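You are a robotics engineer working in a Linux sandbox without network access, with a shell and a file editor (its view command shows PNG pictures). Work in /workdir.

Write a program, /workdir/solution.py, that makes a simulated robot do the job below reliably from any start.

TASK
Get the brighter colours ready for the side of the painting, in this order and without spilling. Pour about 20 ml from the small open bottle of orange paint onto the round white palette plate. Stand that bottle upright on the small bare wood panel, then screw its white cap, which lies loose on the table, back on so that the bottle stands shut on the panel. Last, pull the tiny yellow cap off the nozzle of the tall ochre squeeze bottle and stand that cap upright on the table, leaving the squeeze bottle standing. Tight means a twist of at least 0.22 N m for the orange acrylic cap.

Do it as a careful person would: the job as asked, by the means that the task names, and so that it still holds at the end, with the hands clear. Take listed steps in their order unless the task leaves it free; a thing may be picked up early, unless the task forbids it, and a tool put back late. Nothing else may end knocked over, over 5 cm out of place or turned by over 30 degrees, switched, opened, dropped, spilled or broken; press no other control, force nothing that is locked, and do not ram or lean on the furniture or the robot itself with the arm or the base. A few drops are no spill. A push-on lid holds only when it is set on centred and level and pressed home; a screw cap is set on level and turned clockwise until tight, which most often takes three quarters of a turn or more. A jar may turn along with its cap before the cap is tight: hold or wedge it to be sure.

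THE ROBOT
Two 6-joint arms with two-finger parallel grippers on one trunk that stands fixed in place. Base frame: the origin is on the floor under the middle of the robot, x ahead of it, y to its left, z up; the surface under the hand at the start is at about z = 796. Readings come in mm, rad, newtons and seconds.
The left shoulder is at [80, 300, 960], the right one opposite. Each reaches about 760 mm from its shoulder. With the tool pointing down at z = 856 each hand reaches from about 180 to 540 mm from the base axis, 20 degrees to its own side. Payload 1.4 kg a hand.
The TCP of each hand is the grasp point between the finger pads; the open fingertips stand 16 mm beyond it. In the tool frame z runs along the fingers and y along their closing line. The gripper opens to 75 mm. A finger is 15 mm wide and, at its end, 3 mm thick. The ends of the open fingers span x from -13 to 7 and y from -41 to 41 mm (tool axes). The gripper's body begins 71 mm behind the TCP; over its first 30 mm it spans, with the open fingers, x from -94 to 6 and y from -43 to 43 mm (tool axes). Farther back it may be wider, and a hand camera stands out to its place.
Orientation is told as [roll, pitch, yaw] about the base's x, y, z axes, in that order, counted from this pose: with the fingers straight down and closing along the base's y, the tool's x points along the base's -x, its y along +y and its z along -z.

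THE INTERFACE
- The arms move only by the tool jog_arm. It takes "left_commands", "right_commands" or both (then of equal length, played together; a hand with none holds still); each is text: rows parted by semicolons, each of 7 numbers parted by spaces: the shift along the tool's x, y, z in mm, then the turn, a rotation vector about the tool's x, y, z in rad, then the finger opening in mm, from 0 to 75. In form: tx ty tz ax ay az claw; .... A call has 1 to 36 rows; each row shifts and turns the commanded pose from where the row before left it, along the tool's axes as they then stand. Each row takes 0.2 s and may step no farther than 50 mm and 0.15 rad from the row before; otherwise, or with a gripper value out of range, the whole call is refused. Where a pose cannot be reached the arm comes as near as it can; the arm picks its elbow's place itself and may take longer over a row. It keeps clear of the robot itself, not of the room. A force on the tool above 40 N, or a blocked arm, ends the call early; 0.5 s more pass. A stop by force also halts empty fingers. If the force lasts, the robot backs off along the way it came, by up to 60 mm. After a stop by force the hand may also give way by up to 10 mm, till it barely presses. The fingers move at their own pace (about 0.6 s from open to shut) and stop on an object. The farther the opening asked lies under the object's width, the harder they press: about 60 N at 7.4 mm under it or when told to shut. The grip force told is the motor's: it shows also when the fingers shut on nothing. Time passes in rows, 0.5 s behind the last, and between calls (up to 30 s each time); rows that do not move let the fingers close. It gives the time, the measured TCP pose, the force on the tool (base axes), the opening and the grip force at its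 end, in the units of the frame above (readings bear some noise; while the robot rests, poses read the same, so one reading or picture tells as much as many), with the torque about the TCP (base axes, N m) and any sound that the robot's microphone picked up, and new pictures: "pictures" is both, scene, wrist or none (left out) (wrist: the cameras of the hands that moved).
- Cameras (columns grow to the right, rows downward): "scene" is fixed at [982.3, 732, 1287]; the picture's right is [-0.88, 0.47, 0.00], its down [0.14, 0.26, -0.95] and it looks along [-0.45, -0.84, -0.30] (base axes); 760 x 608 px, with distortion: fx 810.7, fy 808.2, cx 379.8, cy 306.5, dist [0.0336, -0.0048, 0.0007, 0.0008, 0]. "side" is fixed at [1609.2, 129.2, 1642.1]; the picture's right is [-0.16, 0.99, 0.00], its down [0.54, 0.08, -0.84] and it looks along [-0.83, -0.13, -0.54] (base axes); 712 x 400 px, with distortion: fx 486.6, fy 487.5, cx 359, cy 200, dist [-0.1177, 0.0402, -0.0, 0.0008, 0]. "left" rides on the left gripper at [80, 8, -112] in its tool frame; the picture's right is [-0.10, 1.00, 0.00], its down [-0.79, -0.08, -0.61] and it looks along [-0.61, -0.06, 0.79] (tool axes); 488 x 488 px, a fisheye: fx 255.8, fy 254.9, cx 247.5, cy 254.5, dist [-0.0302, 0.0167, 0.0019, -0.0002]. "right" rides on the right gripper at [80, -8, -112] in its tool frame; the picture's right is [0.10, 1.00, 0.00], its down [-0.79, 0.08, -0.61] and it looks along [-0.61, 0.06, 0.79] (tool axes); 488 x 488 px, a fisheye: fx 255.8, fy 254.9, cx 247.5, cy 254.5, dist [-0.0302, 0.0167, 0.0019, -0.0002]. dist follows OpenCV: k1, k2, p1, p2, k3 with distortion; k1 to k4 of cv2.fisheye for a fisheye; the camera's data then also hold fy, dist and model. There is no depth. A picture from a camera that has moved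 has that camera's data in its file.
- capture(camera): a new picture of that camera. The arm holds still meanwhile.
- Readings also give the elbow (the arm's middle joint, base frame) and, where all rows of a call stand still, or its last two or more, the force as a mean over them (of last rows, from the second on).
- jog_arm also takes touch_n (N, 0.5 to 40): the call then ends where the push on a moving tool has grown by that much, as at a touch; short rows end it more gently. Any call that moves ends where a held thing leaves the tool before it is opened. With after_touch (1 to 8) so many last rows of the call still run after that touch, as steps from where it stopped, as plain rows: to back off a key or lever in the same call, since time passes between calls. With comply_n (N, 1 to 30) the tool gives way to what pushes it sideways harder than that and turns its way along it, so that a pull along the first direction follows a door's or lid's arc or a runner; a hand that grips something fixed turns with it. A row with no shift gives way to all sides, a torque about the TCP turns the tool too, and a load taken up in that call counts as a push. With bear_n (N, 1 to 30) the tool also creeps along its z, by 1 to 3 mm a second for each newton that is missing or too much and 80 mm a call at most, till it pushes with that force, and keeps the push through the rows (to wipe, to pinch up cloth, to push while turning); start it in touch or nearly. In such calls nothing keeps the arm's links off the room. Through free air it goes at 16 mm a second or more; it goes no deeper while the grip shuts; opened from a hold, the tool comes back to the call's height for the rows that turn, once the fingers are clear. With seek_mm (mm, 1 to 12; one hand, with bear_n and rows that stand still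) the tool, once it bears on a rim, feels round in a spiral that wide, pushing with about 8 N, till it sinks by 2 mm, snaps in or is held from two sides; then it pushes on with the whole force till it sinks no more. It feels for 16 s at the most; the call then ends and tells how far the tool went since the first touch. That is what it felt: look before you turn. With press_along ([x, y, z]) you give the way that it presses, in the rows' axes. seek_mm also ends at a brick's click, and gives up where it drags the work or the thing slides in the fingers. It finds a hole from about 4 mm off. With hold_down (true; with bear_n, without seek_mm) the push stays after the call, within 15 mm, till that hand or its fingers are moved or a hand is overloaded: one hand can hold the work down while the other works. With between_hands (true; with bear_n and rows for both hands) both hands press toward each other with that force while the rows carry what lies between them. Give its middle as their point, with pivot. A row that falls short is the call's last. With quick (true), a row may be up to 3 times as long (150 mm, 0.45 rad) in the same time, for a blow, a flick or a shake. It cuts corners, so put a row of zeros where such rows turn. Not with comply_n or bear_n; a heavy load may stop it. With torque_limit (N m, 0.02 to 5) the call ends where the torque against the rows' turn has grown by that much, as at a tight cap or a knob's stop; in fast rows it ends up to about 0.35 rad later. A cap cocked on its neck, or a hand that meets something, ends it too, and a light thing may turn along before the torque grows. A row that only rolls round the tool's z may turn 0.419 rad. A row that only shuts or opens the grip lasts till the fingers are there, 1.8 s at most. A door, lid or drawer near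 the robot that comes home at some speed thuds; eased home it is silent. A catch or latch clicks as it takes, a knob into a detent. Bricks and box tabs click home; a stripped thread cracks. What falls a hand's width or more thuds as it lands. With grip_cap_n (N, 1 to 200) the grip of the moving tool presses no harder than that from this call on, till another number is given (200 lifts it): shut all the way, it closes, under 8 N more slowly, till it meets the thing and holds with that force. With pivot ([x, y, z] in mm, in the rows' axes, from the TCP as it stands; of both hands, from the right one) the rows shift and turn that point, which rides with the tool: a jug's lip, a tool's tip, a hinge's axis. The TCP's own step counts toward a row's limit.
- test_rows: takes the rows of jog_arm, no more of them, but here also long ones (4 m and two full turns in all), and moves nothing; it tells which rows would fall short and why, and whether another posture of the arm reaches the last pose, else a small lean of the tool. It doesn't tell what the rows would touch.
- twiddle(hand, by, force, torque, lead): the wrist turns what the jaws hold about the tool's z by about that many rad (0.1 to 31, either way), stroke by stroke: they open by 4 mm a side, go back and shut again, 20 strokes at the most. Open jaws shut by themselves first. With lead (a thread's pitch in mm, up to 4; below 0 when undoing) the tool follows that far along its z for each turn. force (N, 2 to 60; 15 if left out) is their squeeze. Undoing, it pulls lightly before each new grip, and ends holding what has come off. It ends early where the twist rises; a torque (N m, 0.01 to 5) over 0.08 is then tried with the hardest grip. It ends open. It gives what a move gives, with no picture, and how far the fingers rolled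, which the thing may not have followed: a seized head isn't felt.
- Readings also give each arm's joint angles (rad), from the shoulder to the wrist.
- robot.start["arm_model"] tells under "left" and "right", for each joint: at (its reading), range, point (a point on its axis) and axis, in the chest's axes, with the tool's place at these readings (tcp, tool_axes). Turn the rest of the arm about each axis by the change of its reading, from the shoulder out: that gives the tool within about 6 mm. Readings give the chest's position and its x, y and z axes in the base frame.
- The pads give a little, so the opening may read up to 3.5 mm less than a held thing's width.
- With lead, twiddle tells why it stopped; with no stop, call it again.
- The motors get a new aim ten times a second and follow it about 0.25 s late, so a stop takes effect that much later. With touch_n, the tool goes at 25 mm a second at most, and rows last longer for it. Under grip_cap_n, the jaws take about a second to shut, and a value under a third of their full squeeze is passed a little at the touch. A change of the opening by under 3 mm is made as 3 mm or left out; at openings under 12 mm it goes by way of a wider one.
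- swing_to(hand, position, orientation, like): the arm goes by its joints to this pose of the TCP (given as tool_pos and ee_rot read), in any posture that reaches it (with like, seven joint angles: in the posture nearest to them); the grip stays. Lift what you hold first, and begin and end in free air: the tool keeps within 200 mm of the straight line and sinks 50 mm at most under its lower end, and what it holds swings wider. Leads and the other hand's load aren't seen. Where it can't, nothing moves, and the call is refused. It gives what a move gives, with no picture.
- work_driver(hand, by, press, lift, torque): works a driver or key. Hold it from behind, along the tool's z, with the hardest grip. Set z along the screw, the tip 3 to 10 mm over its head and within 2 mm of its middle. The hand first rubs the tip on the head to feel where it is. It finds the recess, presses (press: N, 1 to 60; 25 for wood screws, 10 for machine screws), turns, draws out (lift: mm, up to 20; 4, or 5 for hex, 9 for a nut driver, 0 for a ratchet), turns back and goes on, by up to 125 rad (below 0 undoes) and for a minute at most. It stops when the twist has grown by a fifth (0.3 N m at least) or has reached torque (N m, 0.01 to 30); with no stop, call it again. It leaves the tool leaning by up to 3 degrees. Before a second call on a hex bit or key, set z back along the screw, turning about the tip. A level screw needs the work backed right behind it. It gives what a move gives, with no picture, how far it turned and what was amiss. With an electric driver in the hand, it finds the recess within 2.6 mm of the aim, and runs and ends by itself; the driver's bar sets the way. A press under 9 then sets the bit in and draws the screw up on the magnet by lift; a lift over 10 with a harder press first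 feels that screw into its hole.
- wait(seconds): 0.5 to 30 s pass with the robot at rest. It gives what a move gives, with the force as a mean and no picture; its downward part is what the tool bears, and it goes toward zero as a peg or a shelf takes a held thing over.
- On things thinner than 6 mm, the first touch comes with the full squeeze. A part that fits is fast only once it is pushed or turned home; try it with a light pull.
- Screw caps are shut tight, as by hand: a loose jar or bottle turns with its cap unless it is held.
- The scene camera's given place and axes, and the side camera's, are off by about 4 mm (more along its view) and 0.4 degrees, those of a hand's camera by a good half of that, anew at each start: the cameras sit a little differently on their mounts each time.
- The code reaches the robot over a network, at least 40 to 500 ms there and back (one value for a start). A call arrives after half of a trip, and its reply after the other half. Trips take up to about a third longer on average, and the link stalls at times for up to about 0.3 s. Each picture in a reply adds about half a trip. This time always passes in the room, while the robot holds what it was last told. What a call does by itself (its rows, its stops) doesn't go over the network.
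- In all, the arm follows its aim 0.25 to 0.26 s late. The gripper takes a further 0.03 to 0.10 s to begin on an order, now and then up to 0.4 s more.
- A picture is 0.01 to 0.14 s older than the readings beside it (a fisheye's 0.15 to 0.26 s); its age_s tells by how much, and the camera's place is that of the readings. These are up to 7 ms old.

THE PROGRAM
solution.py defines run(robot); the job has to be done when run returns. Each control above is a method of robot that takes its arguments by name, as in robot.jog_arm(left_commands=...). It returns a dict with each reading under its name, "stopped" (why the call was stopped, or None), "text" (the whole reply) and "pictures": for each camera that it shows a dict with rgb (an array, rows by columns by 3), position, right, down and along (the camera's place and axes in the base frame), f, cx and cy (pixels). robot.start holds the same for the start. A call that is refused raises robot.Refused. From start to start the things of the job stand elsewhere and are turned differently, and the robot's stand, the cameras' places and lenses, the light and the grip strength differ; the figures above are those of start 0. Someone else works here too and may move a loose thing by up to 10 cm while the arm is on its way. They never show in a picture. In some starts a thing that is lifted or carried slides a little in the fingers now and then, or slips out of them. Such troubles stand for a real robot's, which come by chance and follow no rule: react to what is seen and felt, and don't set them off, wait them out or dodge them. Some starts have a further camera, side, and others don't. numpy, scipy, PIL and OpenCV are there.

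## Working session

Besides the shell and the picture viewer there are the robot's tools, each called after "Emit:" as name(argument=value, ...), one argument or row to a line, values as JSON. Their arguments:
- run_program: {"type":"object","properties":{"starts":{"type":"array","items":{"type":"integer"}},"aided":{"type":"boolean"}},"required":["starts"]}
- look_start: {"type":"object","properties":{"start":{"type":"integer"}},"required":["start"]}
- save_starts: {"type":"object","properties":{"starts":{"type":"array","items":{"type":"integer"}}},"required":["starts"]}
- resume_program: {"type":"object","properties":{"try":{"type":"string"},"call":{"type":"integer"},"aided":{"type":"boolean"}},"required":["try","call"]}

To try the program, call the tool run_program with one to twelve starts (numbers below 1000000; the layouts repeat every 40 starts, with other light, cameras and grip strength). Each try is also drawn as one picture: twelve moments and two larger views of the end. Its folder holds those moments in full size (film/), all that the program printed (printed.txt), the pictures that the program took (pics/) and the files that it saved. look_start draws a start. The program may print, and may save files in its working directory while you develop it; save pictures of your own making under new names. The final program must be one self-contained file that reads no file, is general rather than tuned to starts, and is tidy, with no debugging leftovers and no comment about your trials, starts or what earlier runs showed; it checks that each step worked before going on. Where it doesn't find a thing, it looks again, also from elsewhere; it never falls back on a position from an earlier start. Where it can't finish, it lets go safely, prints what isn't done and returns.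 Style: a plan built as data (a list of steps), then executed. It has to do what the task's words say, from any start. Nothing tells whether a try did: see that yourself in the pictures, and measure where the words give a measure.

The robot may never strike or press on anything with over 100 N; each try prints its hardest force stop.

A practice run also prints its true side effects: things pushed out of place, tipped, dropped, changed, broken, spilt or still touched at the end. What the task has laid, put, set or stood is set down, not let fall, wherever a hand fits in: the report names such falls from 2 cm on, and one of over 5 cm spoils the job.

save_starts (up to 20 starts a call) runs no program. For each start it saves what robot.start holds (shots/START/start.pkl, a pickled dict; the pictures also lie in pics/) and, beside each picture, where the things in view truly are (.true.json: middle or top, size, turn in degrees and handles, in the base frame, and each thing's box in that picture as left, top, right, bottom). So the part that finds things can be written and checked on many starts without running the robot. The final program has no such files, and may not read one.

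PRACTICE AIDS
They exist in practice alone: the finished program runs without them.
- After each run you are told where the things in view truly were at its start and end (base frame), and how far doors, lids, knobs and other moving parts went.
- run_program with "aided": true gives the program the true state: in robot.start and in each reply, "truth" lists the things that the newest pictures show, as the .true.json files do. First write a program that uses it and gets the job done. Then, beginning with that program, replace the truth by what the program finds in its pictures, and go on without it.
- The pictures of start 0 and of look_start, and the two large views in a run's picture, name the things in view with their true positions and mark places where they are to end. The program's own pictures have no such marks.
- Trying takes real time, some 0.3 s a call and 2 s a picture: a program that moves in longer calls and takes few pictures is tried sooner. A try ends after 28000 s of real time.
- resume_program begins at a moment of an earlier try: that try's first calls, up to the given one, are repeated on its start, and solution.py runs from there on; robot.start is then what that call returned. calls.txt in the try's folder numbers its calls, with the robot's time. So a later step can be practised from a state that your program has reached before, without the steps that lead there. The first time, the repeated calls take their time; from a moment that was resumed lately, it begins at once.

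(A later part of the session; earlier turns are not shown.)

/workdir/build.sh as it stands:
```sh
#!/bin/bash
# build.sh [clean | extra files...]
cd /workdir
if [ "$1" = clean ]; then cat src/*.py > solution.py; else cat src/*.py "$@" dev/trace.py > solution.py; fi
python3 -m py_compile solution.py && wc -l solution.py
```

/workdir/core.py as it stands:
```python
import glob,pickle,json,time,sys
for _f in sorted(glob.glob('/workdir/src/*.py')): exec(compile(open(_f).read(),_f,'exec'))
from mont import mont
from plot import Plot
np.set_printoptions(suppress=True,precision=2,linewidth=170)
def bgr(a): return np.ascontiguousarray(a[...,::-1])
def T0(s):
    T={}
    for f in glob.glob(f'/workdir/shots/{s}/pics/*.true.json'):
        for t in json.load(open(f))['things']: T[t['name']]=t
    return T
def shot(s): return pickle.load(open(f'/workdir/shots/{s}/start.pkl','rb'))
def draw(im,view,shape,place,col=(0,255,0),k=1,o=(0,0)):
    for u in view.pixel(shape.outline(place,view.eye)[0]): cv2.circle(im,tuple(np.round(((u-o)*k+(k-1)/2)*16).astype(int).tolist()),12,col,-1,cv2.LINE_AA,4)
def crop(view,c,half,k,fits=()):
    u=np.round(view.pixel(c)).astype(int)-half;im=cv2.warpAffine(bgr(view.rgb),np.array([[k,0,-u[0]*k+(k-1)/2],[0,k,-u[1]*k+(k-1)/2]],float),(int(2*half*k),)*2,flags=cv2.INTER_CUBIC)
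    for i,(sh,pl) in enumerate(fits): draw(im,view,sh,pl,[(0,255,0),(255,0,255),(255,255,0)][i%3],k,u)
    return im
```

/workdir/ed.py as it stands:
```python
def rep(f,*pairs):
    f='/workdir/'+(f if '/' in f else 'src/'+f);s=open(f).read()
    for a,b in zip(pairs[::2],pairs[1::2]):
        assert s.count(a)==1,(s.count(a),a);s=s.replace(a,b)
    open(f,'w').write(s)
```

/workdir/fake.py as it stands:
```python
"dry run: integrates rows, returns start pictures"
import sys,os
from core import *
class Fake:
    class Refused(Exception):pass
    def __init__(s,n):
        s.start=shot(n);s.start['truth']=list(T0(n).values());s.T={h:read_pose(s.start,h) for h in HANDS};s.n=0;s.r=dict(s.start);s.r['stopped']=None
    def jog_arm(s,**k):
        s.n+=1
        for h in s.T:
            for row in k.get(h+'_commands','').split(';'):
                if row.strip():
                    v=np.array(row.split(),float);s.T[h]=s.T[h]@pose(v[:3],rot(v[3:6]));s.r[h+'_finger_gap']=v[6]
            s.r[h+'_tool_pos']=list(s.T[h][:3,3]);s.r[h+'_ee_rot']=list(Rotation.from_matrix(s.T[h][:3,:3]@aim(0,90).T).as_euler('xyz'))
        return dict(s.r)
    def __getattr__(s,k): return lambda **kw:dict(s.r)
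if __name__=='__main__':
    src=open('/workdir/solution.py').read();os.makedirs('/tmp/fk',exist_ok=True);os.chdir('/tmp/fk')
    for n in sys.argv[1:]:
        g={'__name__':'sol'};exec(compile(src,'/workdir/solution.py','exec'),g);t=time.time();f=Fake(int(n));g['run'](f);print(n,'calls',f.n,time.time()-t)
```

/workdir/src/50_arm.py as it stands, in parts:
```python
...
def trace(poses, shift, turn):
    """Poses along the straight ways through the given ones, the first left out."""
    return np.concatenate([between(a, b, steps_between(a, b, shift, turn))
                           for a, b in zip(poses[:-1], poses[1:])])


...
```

Emit:
run_program(
  starts=[24,2,6,9,15,25,33,38],
  aided=true,
)

```text
start 24: the program ran to its end; ended at 17 s after 10 calls; force stops 0; side effects: none; picture: runs/008_start24/film.png
truly, at the start (base frame, mm): orange acrylic bottle middle [730.0, -95.0, 871.0], turned 59.0 degrees; palette plate middle [598.0, -500.0, 816.0], turned -180.0 degrees; bare wood panel middle [550.0, -218.0, 804.0], turned 13.0 degrees; yellow paint squeeze bottle middle [488.0, -355.0, 903.0], turned 180.0 degrees; orange acrylic cap middle [440.0, -200.0, 808.0], turned -180.0 degrees; paper towel roll middle [387.0, -391.0, 939.0], turned 180.0 degrees; roll's loose sheet middle [352.0, -389.0, 940.0], its own corners [[393.0, -432.0, 801.0], [362.0, -336.0, 800.0], [369.0, -326.0, 1076.0], [404.0, -426.0, 1078.0]], 7% lying open; nozzle cap middle [488.0, -355.0, 1005.0], turned 180.0 degrees; black flat brush middle [349.0, -522.0, 902.0], turned -3.0 degrees; wide wash brush middle [345.0, -545.0, 901.0], turned -10.0 degrees; water pail middle [402.0, -550.0, 856.0], turned 180.0 degrees; pail's wire loop middle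 [407.0, -645.0, 898.0], turned to -0.0 degrees (shut 0.0, open 85.0)
truly, at the end (base frame, mm): orange acrylic bottle middle [730.0, -95.0, 871.0], turned 59.0 degrees; palette plate middle [598.0, -500.0, 816.0], turned -180.0 degrees; bare wood panel middle [550.0, -218.0, 804.0], turned 13.0 degrees; yellow paint squeeze bottle middle [488.0, -355.0, 903.0], turned 180.0 degrees; nozzle cap middle [488.0, -355.0, 1005.0], turned 180.0 degrees; paper towel roll middle [387.0, -391.0, 939.0], turned 180.0 degrees; orange acrylic cap middle [440.0, -200.0, 808.0], turned -180.0 degrees; roll's loose sheet middle [352.0, -389.0, 940.0], its own corners [[393.0, -432.0, 801.0], [362.0, -336.0, 800.0], [369.0, -326.0, 1076.0], [404.0, -426.0, 1078.0]], 7% lying open; black flat brush middle [349.0, -522.0, 902.0], turned -3.0 degrees
truly, parts that move: pail's wire loop turns from 0 (shut) to 85 (open) degrees: -0 at the start, -0 to -0 on the way, -0 at the end
All done.

start 2: the program ran to its end; ended at 15 s after 10 calls; force stops 0; side effects: none; picture: runs/008_start2/film.png
truly, at the start (base frame, mm): orange acrylic bottle middle [470.0, -70.0, 871.0], turned -90.0 degrees; palette plate middle [750.0, -202.0, 816.0], turned -90.0 degrees; bare wood panel middle [440.0, -235.0, 804.0], turned 0.0 degrees; yellow paint squeeze bottle middle [571.0, -282.0, 903.0], turned -3.0 degrees; green flat brush middle [402.0, 357.0, 810.0], turned 28.0 degrees; orange acrylic cap middle [450.0, -360.0, 808.0], turned -90.0 degrees; nozzle cap middle [571.0, -282.0, 1005.0], turned -3.0 degrees; black pencil middle [555.0, 488.0, 804.0], turned 4.0 degrees; taped painting middle [620.0, 158.0, 802.0], turned -92.0 degrees; paper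 towel roll middle [641.0, -413.0, 939.0], turned -90.0 degrees; red tube plug middle [496.0, 546.0, 810.0], turned 12.0 degrees; roll's loose sheet middle [639.0, -448.0, 940.0], its own corners [[682.0, -407.0, 801.0], [586.0, -438.0, 800.0], [577.0, -429.0, 1076.0], [676.0, -396.0, 1078.0]], 7% lying open; gesso jar lid middle [438.0, 588.0, 829.0], turned -90.0 degrees; clear brush guard middle [567.0, 532.0, 806.0], turned 13.0 degrees; gesso jar middle [438.0, 588.0, 816.0], turned -90.0 degrees; brown pointed brush middle [573.0, 564.0, 808.0], turned -168.0 degrees
truly, at the end (base frame, mm): orange acrylic bottle middle [470.0, -70.0, 871.0], turned -90.0 degrees; palette plate middle [750.0, -202.0, 816.0], turned -90.0 degrees; bare wood panel middle [440.0, -235.0, 804.0], turned 0.0 degrees; yellow paint squeeze bottle middle [571.0, -282.0, 903.0], turned -3.0 degrees; green flat brush middle [402.0, 357.0, 810.0], turned 28.0 degrees; black pencil middle [555.0, 488.0, 804.0], turned 4.0 degrees; taped painting middle [620.0, 158.0, 802.0], turned -92.0 degrees; red tube plug middle [496.0, 546.0, 810.0], turned 12.0 degrees; nozzle cap middle [571.0, -282.0, 1005.0], turned -3.0 degrees; gesso jar lid middle [438.0, 588.0, 829.0], turned -90.0 degrees; clear brush guard middle [567.0, 532.0, 806.0], turned 13.0 degrees; gesso jar middle [438.0, 588.0, 816.0], turned -90.0 degrees; brown pointed brush middle [573.0, 564.0, 808.0], turned -168.0 degrees; clear brush tube middle [571.0, 563.0, 810.0], turned 12.0 degrees; pink eraser middle [525.0, 604.0, 806.0], turned -76.0 degrees; orange acrylic cap middle [450.0, -360.0, 808.0], turned -90.0 degrees
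All done.

start 6: the program ran to its end; ended at 19 s after 10 calls; force stops 0; side effects: none; picture: runs/008_start6/film.png
truly, at the start (base frame, mm): orange acrylic bottle middle [335.0, -144.0, 871.0], turned -24.0 degrees; palette plate middle [750.0, -252.0, 816.0], turned -90.0 degrees; bare wood panel middle [426.0, -292.0, 804.0], turned -90.0 degrees; yellow paint squeeze bottle middle [570.0, -361.0, 903.0], turned -74.0 degrees; green flat brush middle [402.0, 307.0, 810.0], turned 28.0 degrees; orange acrylic cap middle [450.0, -410.0, 808.0], turned -90.0 degrees; nozzle cap middle [570.0, -361.0, 1005.0], turned -74.0 degrees; black pencil middle [555.0, 438.0, 804.0], turned 4.0 degrees; red tube plug middle [496.0, 496.0, 810.0], turned 12.0 degrees; gesso jar lid middle [438.0, 538.0, 829.0], turned -90.0 degrees; gesso jar middle [438.0, 538.0, 816.0], turned -90.0 degrees; clear brush guard middle [567.0, 482.0, 806.0], turned 13.0 degrees; brown pointed brush middle [573.0, 514.0, 808.0], turned -168.0 degrees; clear brush tube middle [571.0, 513.0, 810.0], turned 12.0 degrees; pink eraser middle [525.0, 554.0, 806.0], turned -76.0 degrees; paper towel roll middle [641.0, -463.0, 939.0], turned -90.0 degrees
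truly, at the end (base frame, mm): orange acrylic bottle middle [335.0, -144.0, 871.0], turned -24.0 degrees; palette plate middle [750.0, -252.0, 816.0], turned -90.0 degrees; bare wood panel middle [426.0, -292.0, 804.0], turned -90.0 degrees; yellow paint squeeze bottle middle [570.0, -361.0, 903.0], turned -74.0 degrees; green flat brush middle [402.0, 307.0, 810.0], turned 28.0 degrees; black pencil middle [555.0, 438.0, 804.0], turned 4.0 degrees; red tube plug middle [496.0, 496.0, 810.0], turned 12.0 degrees; gesso jar lid middle [438.0, 538.0, 829.0], turned -90.0 degrees; gesso jar middle [438.0, 538.0, 816.0], turned -90.0 degrees; clear brush guard middle [567.0, 482.0, 806.0], turned 13.0 degrees; brown pointed brush middle [573.0, 514.0, 808.0], turned -168.0 degrees; clear brush tube middle [571.0, 513.0, 810.0], turned 12.0 degrees; pink eraser middle [525.0, 554.0, 806.0], turned -76.0 degrees; taped painting middle [620.0, 108.0, 802.0], turned -92.0 degrees; nozzle cap middle [570.0, -361.0, 1005.0], turned -74.0 degrees; orange acrylic cap middle [450.0, -410.0, 808.0], turned -90.0 degrees
All done.

start 9: the program ran to its end; ended at 17 s after 10 calls; force stops 0; side effects: none; picture: runs/008_start9/film.png
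truly, at the start (base frame, mm): orange acrylic bottle middle [403.0, 18.0, 871.0], turned -56.0 degrees; palette plate middle [800.0, -152.0, 816.0], turned -90.0 degrees; bare wood panel middle [527.0, -205.0, 804.0], turned 91.0 degrees; yellow paint squeeze bottle middle [655.0, -262.0, 903.0], turned -90.0 degrees; orange acrylic cap middle [500.0, -310.0, 808.0], turned -90.0 degrees; green flat brush middle [452.0, 407.0, 810.0], turned 28.0 degrees; nozzle cap middle [655.0, -262.0, 1005.0], turned -90.0 degrees; taped painting middle [670.0, 208.0, 802.0], turned -92.0 degrees; paper towel roll middle [691.0, -363.0, 939.0], turned -90.0 degrees; roll's loose sheet middle [689.0, -398.0, 940.0], its own corners [[732.0, -357.0, 801.0], [636.0, -388.0, 800.0], [627.0, -379.0, 1076.0], [726.0, -346.0, 1078.0]], 7% lying open; black pencil middle [605.0, 538.0, 804.0], turned 4.0 degrees; red tube plug middle [546.0, 596.0, 810.0], turned 12.0 degrees; gesso jar lid middle [488.0, 638.0, 829.0], turned -90.0 degrees; gesso jar middle [488.0, 638.0, 816.0], turned -90.0 degrees; clear brush guard middle [617.0, 582.0, 806.0], turned 13.0 degrees; brown pointed brush middle [623.0, 614.0, 808.0], turned -168.0 degrees
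truly, at the end (base frame, mm): orange acrylic bottle middle [403.0, 18.0, 871.0], turned -56.0 degrees; palette plate middle [800.0, -152.0, 816.0], turned -90.0 degrees; bare wood panel middle [527.0, -205.0, 804.0], turned 91.0 degrees; yellow paint squeeze bottle middle [655.0, -262.0, 903.0], turned -90.0 degrees; green flat brush middle [452.0, 407.0, 810.0], turned 28.0 degrees; nozzle cap middle [655.0, -262.0, 1005.0], turned -90.0 degrees; orange acrylic cap middle [500.0, -310.0, 808.0], turned -90.0 degrees; paper towel roll middle [691.0, -363.0, 939.0], turned -90.0 degrees; roll's loose sheet middle [689.0, -398.0, 940.0], its own corners [[732.0, -357.0, 801.0], [636.0, -388.0, 800.0], [627.0, -379.0, 1076.0], [726.0, -346.0, 1078.0]], 7% lying open; taped painting middle [670.0, 208.0, 802.0], turned -92.0 degrees; black pencil middle [605.0, 538.0, 804.0], turned 4.0 degrees; red tube plug middle [546.0, 596.0, 810.0], turned 12.0 degrees; gesso jar lid middle [488.0, 638.0, 829.0], turned -90.0 degrees; gesso jar middle [488.0, 638.0, 816.0], turned -90.0 degrees; clear brush guard middle [617.0, 582.0, 806.0], turned 13.0 degrees; brown pointed brush middle [623.0, 614.0, 808.0], turned -168.0 degrees
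All done.

start 15: the program ran to its end; ended at 15 s after 10 calls; force stops 0; side effects: none; picture: runs/008_start15/film.png
truly, at the start (base frame, mm): orange acrylic bottle middle [401.0, -27.0, 871.0], turned 109.0 degrees; palette plate middle [800.0, -202.0, 816.0], turned -90.0 degrees; bare wood panel middle [524.0, -226.0, 804.0], turned -178.0 degrees; yellow paint squeeze bottle middle [586.0, -398.0, 903.0], turned -97.0 degrees; green flat brush middle [452.0, 357.0, 810.0], turned 28.0 degrees; orange acrylic cap middle [500.0, -360.0, 808.0], turned -90.0 degrees; nozzle cap middle [586.0, -398.0, 1005.0], turned -97.0 degrees; black pencil middle [605.0, 488.0, 804.0], turned 4.0 degrees; red tube plug middle [546.0, 546.0, 810.0], turned 12.0 degrees; gesso jar lid middle [488.0, 588.0, 829.0], turned -90.0 degrees; gesso jar middle [488.0, 588.0, 816.0], turned -90.0 degrees; taped painting middle [670.0, 158.0, 802.0], turned -92.0 degrees; paper towel roll middle [691.0, -413.0, 939.0], turned -90.0 degrees; clear brush guard middle [617.0, 532.0, 806.0], turned 13.0 degrees; roll's loose sheet middle [689.0, -448.0, 940.0], its own corners [[732.0, -407.0, 801.0], [636.0, -438.0, 800.0], [627.0, -429.0, 1076.0], [726.0, -396.0, 1078.0]], 7% lying open; brown pointed brush middle [623.0, 564.0, 808.0], turned -168.0 degrees
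truly, at the end (base frame, mm): orange acrylic bottle middle [401.0, -27.0, 871.0], turned 109.0 degrees; palette plate middle [800.0, -202.0, 816.0], turned -90.0 degrees; bare wood panel middle [524.0, -226.0, 804.0], turned -178.0 degrees; yellow paint squeeze bottle middle [586.0, -398.0, 903.0], turned -97.0 degrees; green flat brush middle [452.0, 357.0, 810.0], turned 28.0 degrees; black pencil middle [605.0, 488.0, 804.0], turned 4.0 degrees; red tube plug middle [546.0, 546.0, 810.0], turned 12.0 degrees; gesso jar lid middle [488.0, 588.0, 829.0], turned -90.0 degrees; gesso jar middle [488.0, 588.0, 816.0], turned -90.0 degrees; taped painting middle [670.0, 158.0, 802.0], turned -92.0 degrees; clear brush guard middle [617.0, 532.0, 806.0], turned 13.0 degrees; brown pointed brush middle [623.0, 564.0, 808.0], turned -168.0 degrees; clear brush tube middle [621.0, 563.0, 810.0], turned 12.0 degrees; pink eraser middle [575.0, 604.0, 806.0], turned -76.0 degrees; nozzle cap middle [586.0, -398.0, 1005.0], turned -97.0 degrees; orange acrylic cap middle [500.0, -360.0, 808.0], turned -90.0 degrees
All done.

start 25: the program ran to its end; ended at 15 s after 10 calls; force stops 0; side effects: none; picture: runs/008_start25/film.png
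truly, at the start (base frame, mm): orange acrylic bottle middle [470.0, -20.0, 871.0], turned -90.0 degrees; palette plate middle [750.0, -152.0, 816.0], turned -90.0 degrees; bare wood panel middle [440.0, -185.0, 804.0], turned 0.0 degrees; yellow paint squeeze bottle middle [569.0, -155.0, 903.0], turned -72.0 degrees; orange acrylic cap middle [450.0, -310.0, 808.0], turned -90.0 degrees; green flat brush middle [402.0, 407.0, 810.0], turned 28.0 degrees; nozzle cap middle [569.0, -155.0, 1005.0], turned -72.0 degrees; taped painting middle [620.0, 208.0, 802.0], turned -92.0 degrees; paper towel roll middle [641.0, -363.0, 939.0], turned -90.0 degrees; roll's loose sheet middle [639.0, -398.0, 940.0], its own corners [[682.0, -357.0, 801.0], [586.0, -388.0, 800.0], [577.0, -379.0, 1076.0], [676.0, -346.0, 1078.0]], 7% lying open; black pencil middle [555.0, 538.0, 804.0], turned 4.0 degrees; red tube plug middle [496.0, 596.0, 810.0], turned 12.0 degrees; clear brush guard middle [567.0, 582.0, 806.0], turned 13.0 degrees; gesso jar lid middle [438.0, 638.0, 829.0], turned -90.0 degrees; gesso jar middle [438.0, 638.0, 816.0], turned -90.0 degrees; brown pointed brush middle [573.0, 614.0, 808.0], turned -168.0 degrees
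truly, at the end (base frame, mm): orange acrylic bottle middle [470.0, -20.0, 871.0], turned -90.0 degrees; palette plate middle [750.0, -152.0, 816.0], turned -90.0 degrees; bare wood panel middle [440.0, -185.0, 804.0], turned 0.0 degrees; yellow paint squeeze bottle middle [569.0, -155.0, 903.0], turned -72.0 degrees; green flat brush middle [402.0, 407.0, 810.0], turned 28.0 degrees; nozzle cap middle [569.0, -155.0, 1005.0], turned -72.0 degrees; taped painting middle [620.0, 208.0, 802.0], turned -92.0 degrees; black pencil middle [555.0, 538.0, 804.0], turned 4.0 degrees; red tube plug middle [496.0, 596.0, 810.0], turned 12.0 degrees; clear brush guard middle [567.0, 582.0, 806.0], turned 13.0 degrees; gesso jar lid middle [438.0, 638.0, 829.0], turned -90.0 degrees; orange acrylic cap middle [450.0, -310.0, 808.0], turned -90.0 degrees; gesso jar middle [438.0, 638.0, 816.0], turned -90.0 degrees; brown pointed brush middle [573.0, 614.0, 808.0], turned -168.0 degrees; clear brush tube middle [571.0, 613.0, 810.0], turned 12.0 degrees; pink eraser middle [525.0, 654.0, 806.0], turned -76.0 degrees
All done.

start 33: the program ran to its end; ended at 17 s after 10 calls; force stops 0; side effects: none; picture: runs/008_start33/film.png
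truly, at the start (base frame, mm): orange acrylic bottle middle [369.0, -116.0, 871.0], turned 157.0 degrees; palette plate middle [750.0, -252.0, 816.0], turned -90.0 degrees; bare wood panel middle [440.0, -285.0, 804.0], turned 0.0 degrees; yellow paint squeeze bottle middle [560.0, -289.0, 903.0], turned 65.0 degrees; green flat brush middle [402.0, 307.0, 810.0], turned 28.0 degrees; orange acrylic cap middle [450.0, -410.0, 808.0], turned -90.0 degrees; nozzle cap middle [560.0, -289.0, 1005.0], turned 65.0 degrees; black pencil middle [555.0, 438.0, 804.0], turned 4.0 degrees; red tube plug middle [496.0, 496.0, 810.0], turned 12.0 degrees; gesso jar lid middle [438.0, 538.0, 829.0], turned -90.0 degrees; gesso jar middle [438.0, 538.0, 816.0], turned -90.0 degrees; clear brush guard middle [567.0, 482.0, 806.0], turned 13.0 degrees; brown pointed brush middle [573.0, 514.0, 808.0], turned -168.0 degrees; clear brush tube middle [571.0, 513.0, 810.0], turned 12.0 degrees; pink eraser middle [525.0, 554.0, 806.0], turned -76.0 degrees; paper towel roll middle [641.0, -463.0, 939.0], turned -90.0 degrees
truly, at the end (base frame, mm): orange acrylic bottle middle [369.0, -116.0, 871.0], turned 157.0 degrees; palette plate middle [750.0, -252.0, 816.0], turned -90.0 degrees; bare wood panel middle [440.0, -285.0, 804.0], turned 0.0 degrees; yellow paint squeeze bottle middle [560.0, -289.0, 903.0], turned 65.0 degrees; green flat brush middle [402.0, 307.0, 810.0], turned 28.0 degrees; black pencil middle [555.0, 438.0, 804.0], turned 4.0 degrees; red tube plug middle [496.0, 496.0, 810.0], turned 12.0 degrees; gesso jar lid middle [438.0, 538.0, 829.0], turned -90.0 degrees; gesso jar middle [438.0, 538.0, 816.0], turned -90.0 degrees; clear brush guard middle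 [567.0, 482.0, 806.0], turned 13.0 degrees; nozzle cap middle [560.0, -289.0, 1005.0], turned 65.0 degrees; brown pointed brush middle [573.0, 514.0, 808.0], turned -168.0 degrees; clear brush tube middle [571.0, 513.0, 810.0], turned 12.0 degrees; pink eraser middle [525.0, 554.0, 806.0], turned -76.0 degrees; taped painting middle [620.0, 108.0, 802.0], turned -92.0 degrees; orange acrylic cap middle [450.0, -410.0, 808.0], turned -90.0 degrees
All done.

start 38: the program ran to its end; ended at 16 s after 10 calls; force stops 0; side effects: none; picture: runs/008_start38/film.png
truly, at the start (base frame, mm): orange acrylic bottle middle [408.0, -9.0, 871.0], turned -17.0 degrees; palette plate middle [800.0, -202.0, 816.0], turned -90.0 degrees; bare wood panel middle [527.0, -213.0, 804.0], turned 93.0 degrees; yellow paint squeeze bottle middle [579.0, -360.0, 903.0], turned 98.0 degrees; green flat brush middle [452.0, 357.0, 810.0], turned 28.0 degrees; orange acrylic cap middle [500.0, -360.0, 808.0], turned -90.0 degrees; nozzle cap middle [579.0, -360.0, 1005.0], turned 98.0 degrees; black pencil middle [605.0, 488.0, 804.0], turned 4.0 degrees; red tube plug middle [546.0, 546.0, 810.0], turned 12.0 degrees; gesso jar lid middle [488.0, 588.0, 829.0], turned -90.0 degrees; gesso jar middle [488.0, 588.0, 816.0], turned -90.0 degrees; taped painting middle [670.0, 158.0, 802.0], turned -92.0 degrees; paper towel roll middle [691.0, -413.0, 939.0], turned -90.0 degrees; clear brush guard middle [617.0, 532.0, 806.0], turned 13.0 degrees; roll's loose sheet middle [689.0, -448.0, 940.0], its own corners [[732.0, -407.0, 801.0], [636.0, -438.0, 800.0], [627.0, -429.0, 1076.0], [726.0, -396.0, 1078.0]], 7% lying open; brown pointed brush middle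 [623.0, 564.0, 808.0], turned -168.0 degrees
truly, at the end (base frame, mm): orange acrylic bottle middle [408.0, -9.0, 871.0], turned -17.0 degrees; palette plate middle [800.0, -202.0, 816.0], turned -90.0 degrees; bare wood panel middle [527.0, -213.0, 804.0], turned 93.0 degrees; yellow paint squeeze bottle middle [579.0, -360.0, 903.0], turned 98.0 degrees; green flat brush middle [452.0, 357.0, 810.0], turned 28.0 degrees; black pencil middle [605.0, 488.0, 804.0], turned 4.0 degrees; red tube plug middle [546.0, 546.0, 810.0], turned 12.0 degrees; gesso jar lid middle [488.0, 588.0, 829.0], turned -90.0 degrees; gesso jar middle [488.0, 588.0, 816.0], turned -90.0 degrees; taped painting middle [670.0, 158.0, 802.0], turned -92.0 degrees; clear brush guard middle [617.0, 532.0, 806.0], turned 13.0 degrees; nozzle cap middle [579.0, -360.0, 1005.0], turned 98.0 degrees; brown pointed brush middle [623.0, 564.0, 808.0], turned -168.0 degrees; clear brush tube middle [621.0, 563.0, 810.0], turned 12.0 degrees; pink eraser middle [575.0, 604.0, 806.0], turned -76.0 degrees; orange acrylic cap middle [500.0, -360.0, 808.0], turned -90.0 degrees
All done.
```

```bash
cd /workdir
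for s in 24 2 6 9 15 25 33 38; do echo $s $(tail -1 runs/008_start$s/trace.txt); done; sed -n '/#1 r/,$p' runs/008_start9/trace.txt | cut -c1-210 | sed 's/np.float64//g'
```

```text
24 -- err bottle [5, 5, 2] squeeze [1, 1, 1] plate [3, 3, 8] panel [4, 4, 1] pail [-35, -63, 0] roll [17, 14, 0] cap [0, 4, 1] | 24s l[ 0.3 0.1 0.2 1.2 0.7 -4.4] r[ 0.2 -0.1 -0. 0.9 -0.5 2.4]
2 -- err bottle [9, 3, 3] squeeze [9, 3, 3] plate [10, 5, 10] panel [12, 2, 0] roll [15, 0, 0] cap [11, 3, -1] | 28s l[-0.2 -0.2 -0.4 -2.2 -0.1 2.7] r[-0.2 -0.6 0.1 -2. 0.5 0.4]
6 -- err bottle [6, -2, 0] squeeze [10, 0, 3] plate [10, 3, 9] roll [23, -13, -1] panel [8, -1, 2] cap [11, -1, -1] | 30s l[-0.1 -0.3 -0.5 -3.2 0.6 1. ] r[ 0.3 -0.5 -0.1 -1. -1. 1.3]
9 -- err bottle [-10, -6, -1] squeeze [-6, -5, 4] plate [-5, -4, 8] panel [-8, -5, 1] roll [0, -8, 3] cap [-6, -7, -1] | 30s l[ 0.1 0. 0.1 0.4 -0.2 -2.1] r[-0.4 -0.2 0.1 2.7 -0.5 -0.3]
15 -- err bottle [-3, 4, 0] squeeze [-1, 3, 3] plate [1, 4, 9] panel [0, 3, 1] roll [8, -4, 0] cap [-1, 3, 0] | 23s l[ 0.2 0. 0. 0.2 2.7 -2.1] r[-0.4 -0.3 0.1 1.2 1.4 4. ]
25 -- err bottle [1, 7, 1] squeeze [2, 6, 3] plate [4, 7, 8] panel [3, 6, 1] roll [9, 2, 3] cap [3, 4, -1] | 25s l[-0. -0.3 -0.5 -3.3 -4.6 0.2] r[-0.5 -0.1 -0.1 0.4 2.4 2.2]
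33 -- err bottle [5, -4, 2] squeeze [7, -4, 4] plate [12, -3, 8] panel [8, -5, 1] roll [13, -9, 0] cap [8, -5, 1] | 26s l[ 0.1 -0.4 -0.7 -4.1 0.8 -1.9] r[ 0.2 -0.3 -0.4 -0.3 -1.5 -1.3]
38 -- err bottle [2, 0, 1] squeeze [3, 1, 4] plate [3, 1, 9] panel [3, 0, 1] roll [14, -7, 0] cap [4, 1, 0] | 20s l[-0. 0. 0. 0. 4.3 0.6] r[-0.2 -0.1 -0.1 -0.1 0.1 0.3]
 #1 r t 6.4 tcp [ 370.1 -307.5  977.4] cmd-q [ 0.  -0.7 -0.4  0.3 -0.1 -0.2] gap 75.1 F [-0.8, 0.4, -2.4] M [-0.01, -0.03, 0.01]   off [ 0.4  0.3 -0.2 -0.  -0.1  0.1]
   fuse #2 scene bottle share 1.00 n 129 [-1.3 -0.7 -0.6 -0.2 -0.  -0.1] 
   fuse #2 scene squeeze share 0.92 n 134 [-18.4 -19.7  -8.8  -1.8   1.5  -0. ] 
   route [[400.0, -270.0, 1080.0]]
 #3 r t 8.9 tcp [ 400.6 -271.1 1079.2] cmd-q [ 0.5 -0.5  0.2 -0.1 -0.6  0.5] gap 75.1 F [5.7, -0.6, 4.8] M [0.01, 0.11, 0.01]   off [-0.6  1.1  0.8 -0.1  0.2  0. ]
   fuse #4 right right share 1.00 n 118 [-1.   0.3  0.9 -0.2 -0.2 -0.1] 
   fuse #4 right room share 0.34 n 157 [0.  0.  0.  1.3 0.1 0.1] 
   fuse #4 right bottle share 0.92 n 109 [ -0.  -13.5   0.3   0.5  -1.7   0.3] 
   fuse #4 right squeeze share 0.97 n 146 [ 9.  -0.9  7.4 -1.3  0.5 -0.2] 
   fuse #4 right plate share 1.00 n 52 [ 0.   0.9  0.8 -0.5 -0.9 -0.2] 
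   fuse #4 right panel share 1.00 n 92 [ 0.9 -4.2  0.6 -0.6  0.3  0.6] 
   notice #4 right pail no []
   put roll [ 687.4 -365.4  939.5] {}
   fuse #4 right roll share 0.94 n 67 [10.4 -4.7  4.  -2.7  2.5 -3.9] 
   fuse #4 right cap share 0.90 n 77 [ 4.   0.9 -2.9 -1.5 -1.2 -1. ] 
   fuse #5 scene bottle share 1.00 n 129 [-0.3  0.1 -0.  -0.1 -0.1 -0.1] 
   fuse #5 scene squeeze share 0.90 n 131 [-14.9 -15.9  -7.2  -2.3   2.   -0.1] 
   route [[420.0, -130.0, 1060.0]]
 #6 r t 12.2 tcp [ 418.4 -128.3 1060.8] cmd-q [-0.4  0.6 -0.6  0.3 -0.2 -0.1] gap 75.1 F [-4.8, -4.8, -4.7] M [0.06, 0.01, 0.12]   off [ 1.6 -1.7 -0.8  0.1  0.3 -0.2]
   fuse #7 right right share 1.00 n 118 [ 0.2 -0.5  0.3 -0.2 -0.1 -0.2] 
   fuse #7 right room share 0.37 n 149 [ 0.   0.   0.   0.2  0.1 -0.2] 
   notice #7 right bottle no []
   fuse #7 right squeeze share 1.00 n 148 [ 1.  -0.2  1.5 -0.3 -0.7  0. ] 
   fuse #7 right plate share 1.00 n 83 [-1.   0.3  0.5  0.2 -0.1 -0. ] 
   fuse #7 right panel share 1.00 n 92 [ 2.8 -1.  -1.8 -0.  -0.2  0.4] 
   notice #7 right pail no []
   fuse #7 right roll share 0.98 n 52 [-10.3   0.2   3.6   0.1   1.1  -0.1] 
   fuse #7 right cap share 0.99 n 85 [ 1.8 -1.2 -1.9 -0.8 -0.6 -0.1] 
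   fuse #8 scene bottle share 1.00 n 129 [-0.5 -0.  -0.1 -0.1 -0.1 -0. ] 
   fuse #8 scene squeeze share 0.91 n 133 [-11.3 -12.   -6.   -2.1   1.7  -0.1] 
   route [[440.0, -340.0, 1060.0]]
 #9 r t 16.4 tcp [ 442.9 -341.3 1061.5] cmd-q [ 0.   0.   0.5  0.1  0.3 -0.5] gap 75.1 F [-8.3, 1.6, -6.2] M [-0.02, -0.07, -0.07]   off [-2.9  1.3 -1.5 -0.2  0.2  0.5]
   fuse #10 right right share 1.00 n 118 [-0.3  0.  -0.1 -0.  -0.2 -0.1] 
   fuse #10 right room share 0.38 n 159 [-0.   0.   0.   1.8 -0.   0.4] 
   fuse #10 right bottle share 0.98 n 120 [  1.3 -10.3  -7.9   1.1  -0.9   0.6] 
   fuse #10 right squeeze share 0.95 n 142 [ 1.9 -0.3  0.5 -1.6  0.4  0. ] 
   fuse #10 right plate share 0.78 n 37 [ 0.6 -1.2 -0.3  0.3 -0.8 -0.3] 
   fuse #10 right panel share 1.00 n 92 [ 0.4  0.3 -1.2 -2.2 -1.6 -0.5] 
   fuse #10 right pail share 0.67 n 35 [ 3.6  0.5  2.2 -0.3  0.  -0. ] 
   fuse #10 right roll share 0.85 n 47 [ 19.3   7.9 -27.4  -2.8  -0.2  -1.1] REJECTED
   notice #10 right roll no [((0.05), [980.0, -202.0])]
   fuse #10 right cap share 0.94 n 79 [ 0.2  0.2 -0.6 -0.6 -0.6 -0.6] 
-- err bottle [-10, -6, -1] squeeze [-6, -5, 4] plate [-5, -4, 8] panel [-8, -5, 1] roll [0, -8, 3] cap [-6, -7, -1] | 30s l[ 0.1  0.   0.1  0.4 -0.2 -2.1] r[-0.4 -0.2  0.1  2.7 -0.5 -0.3]
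```

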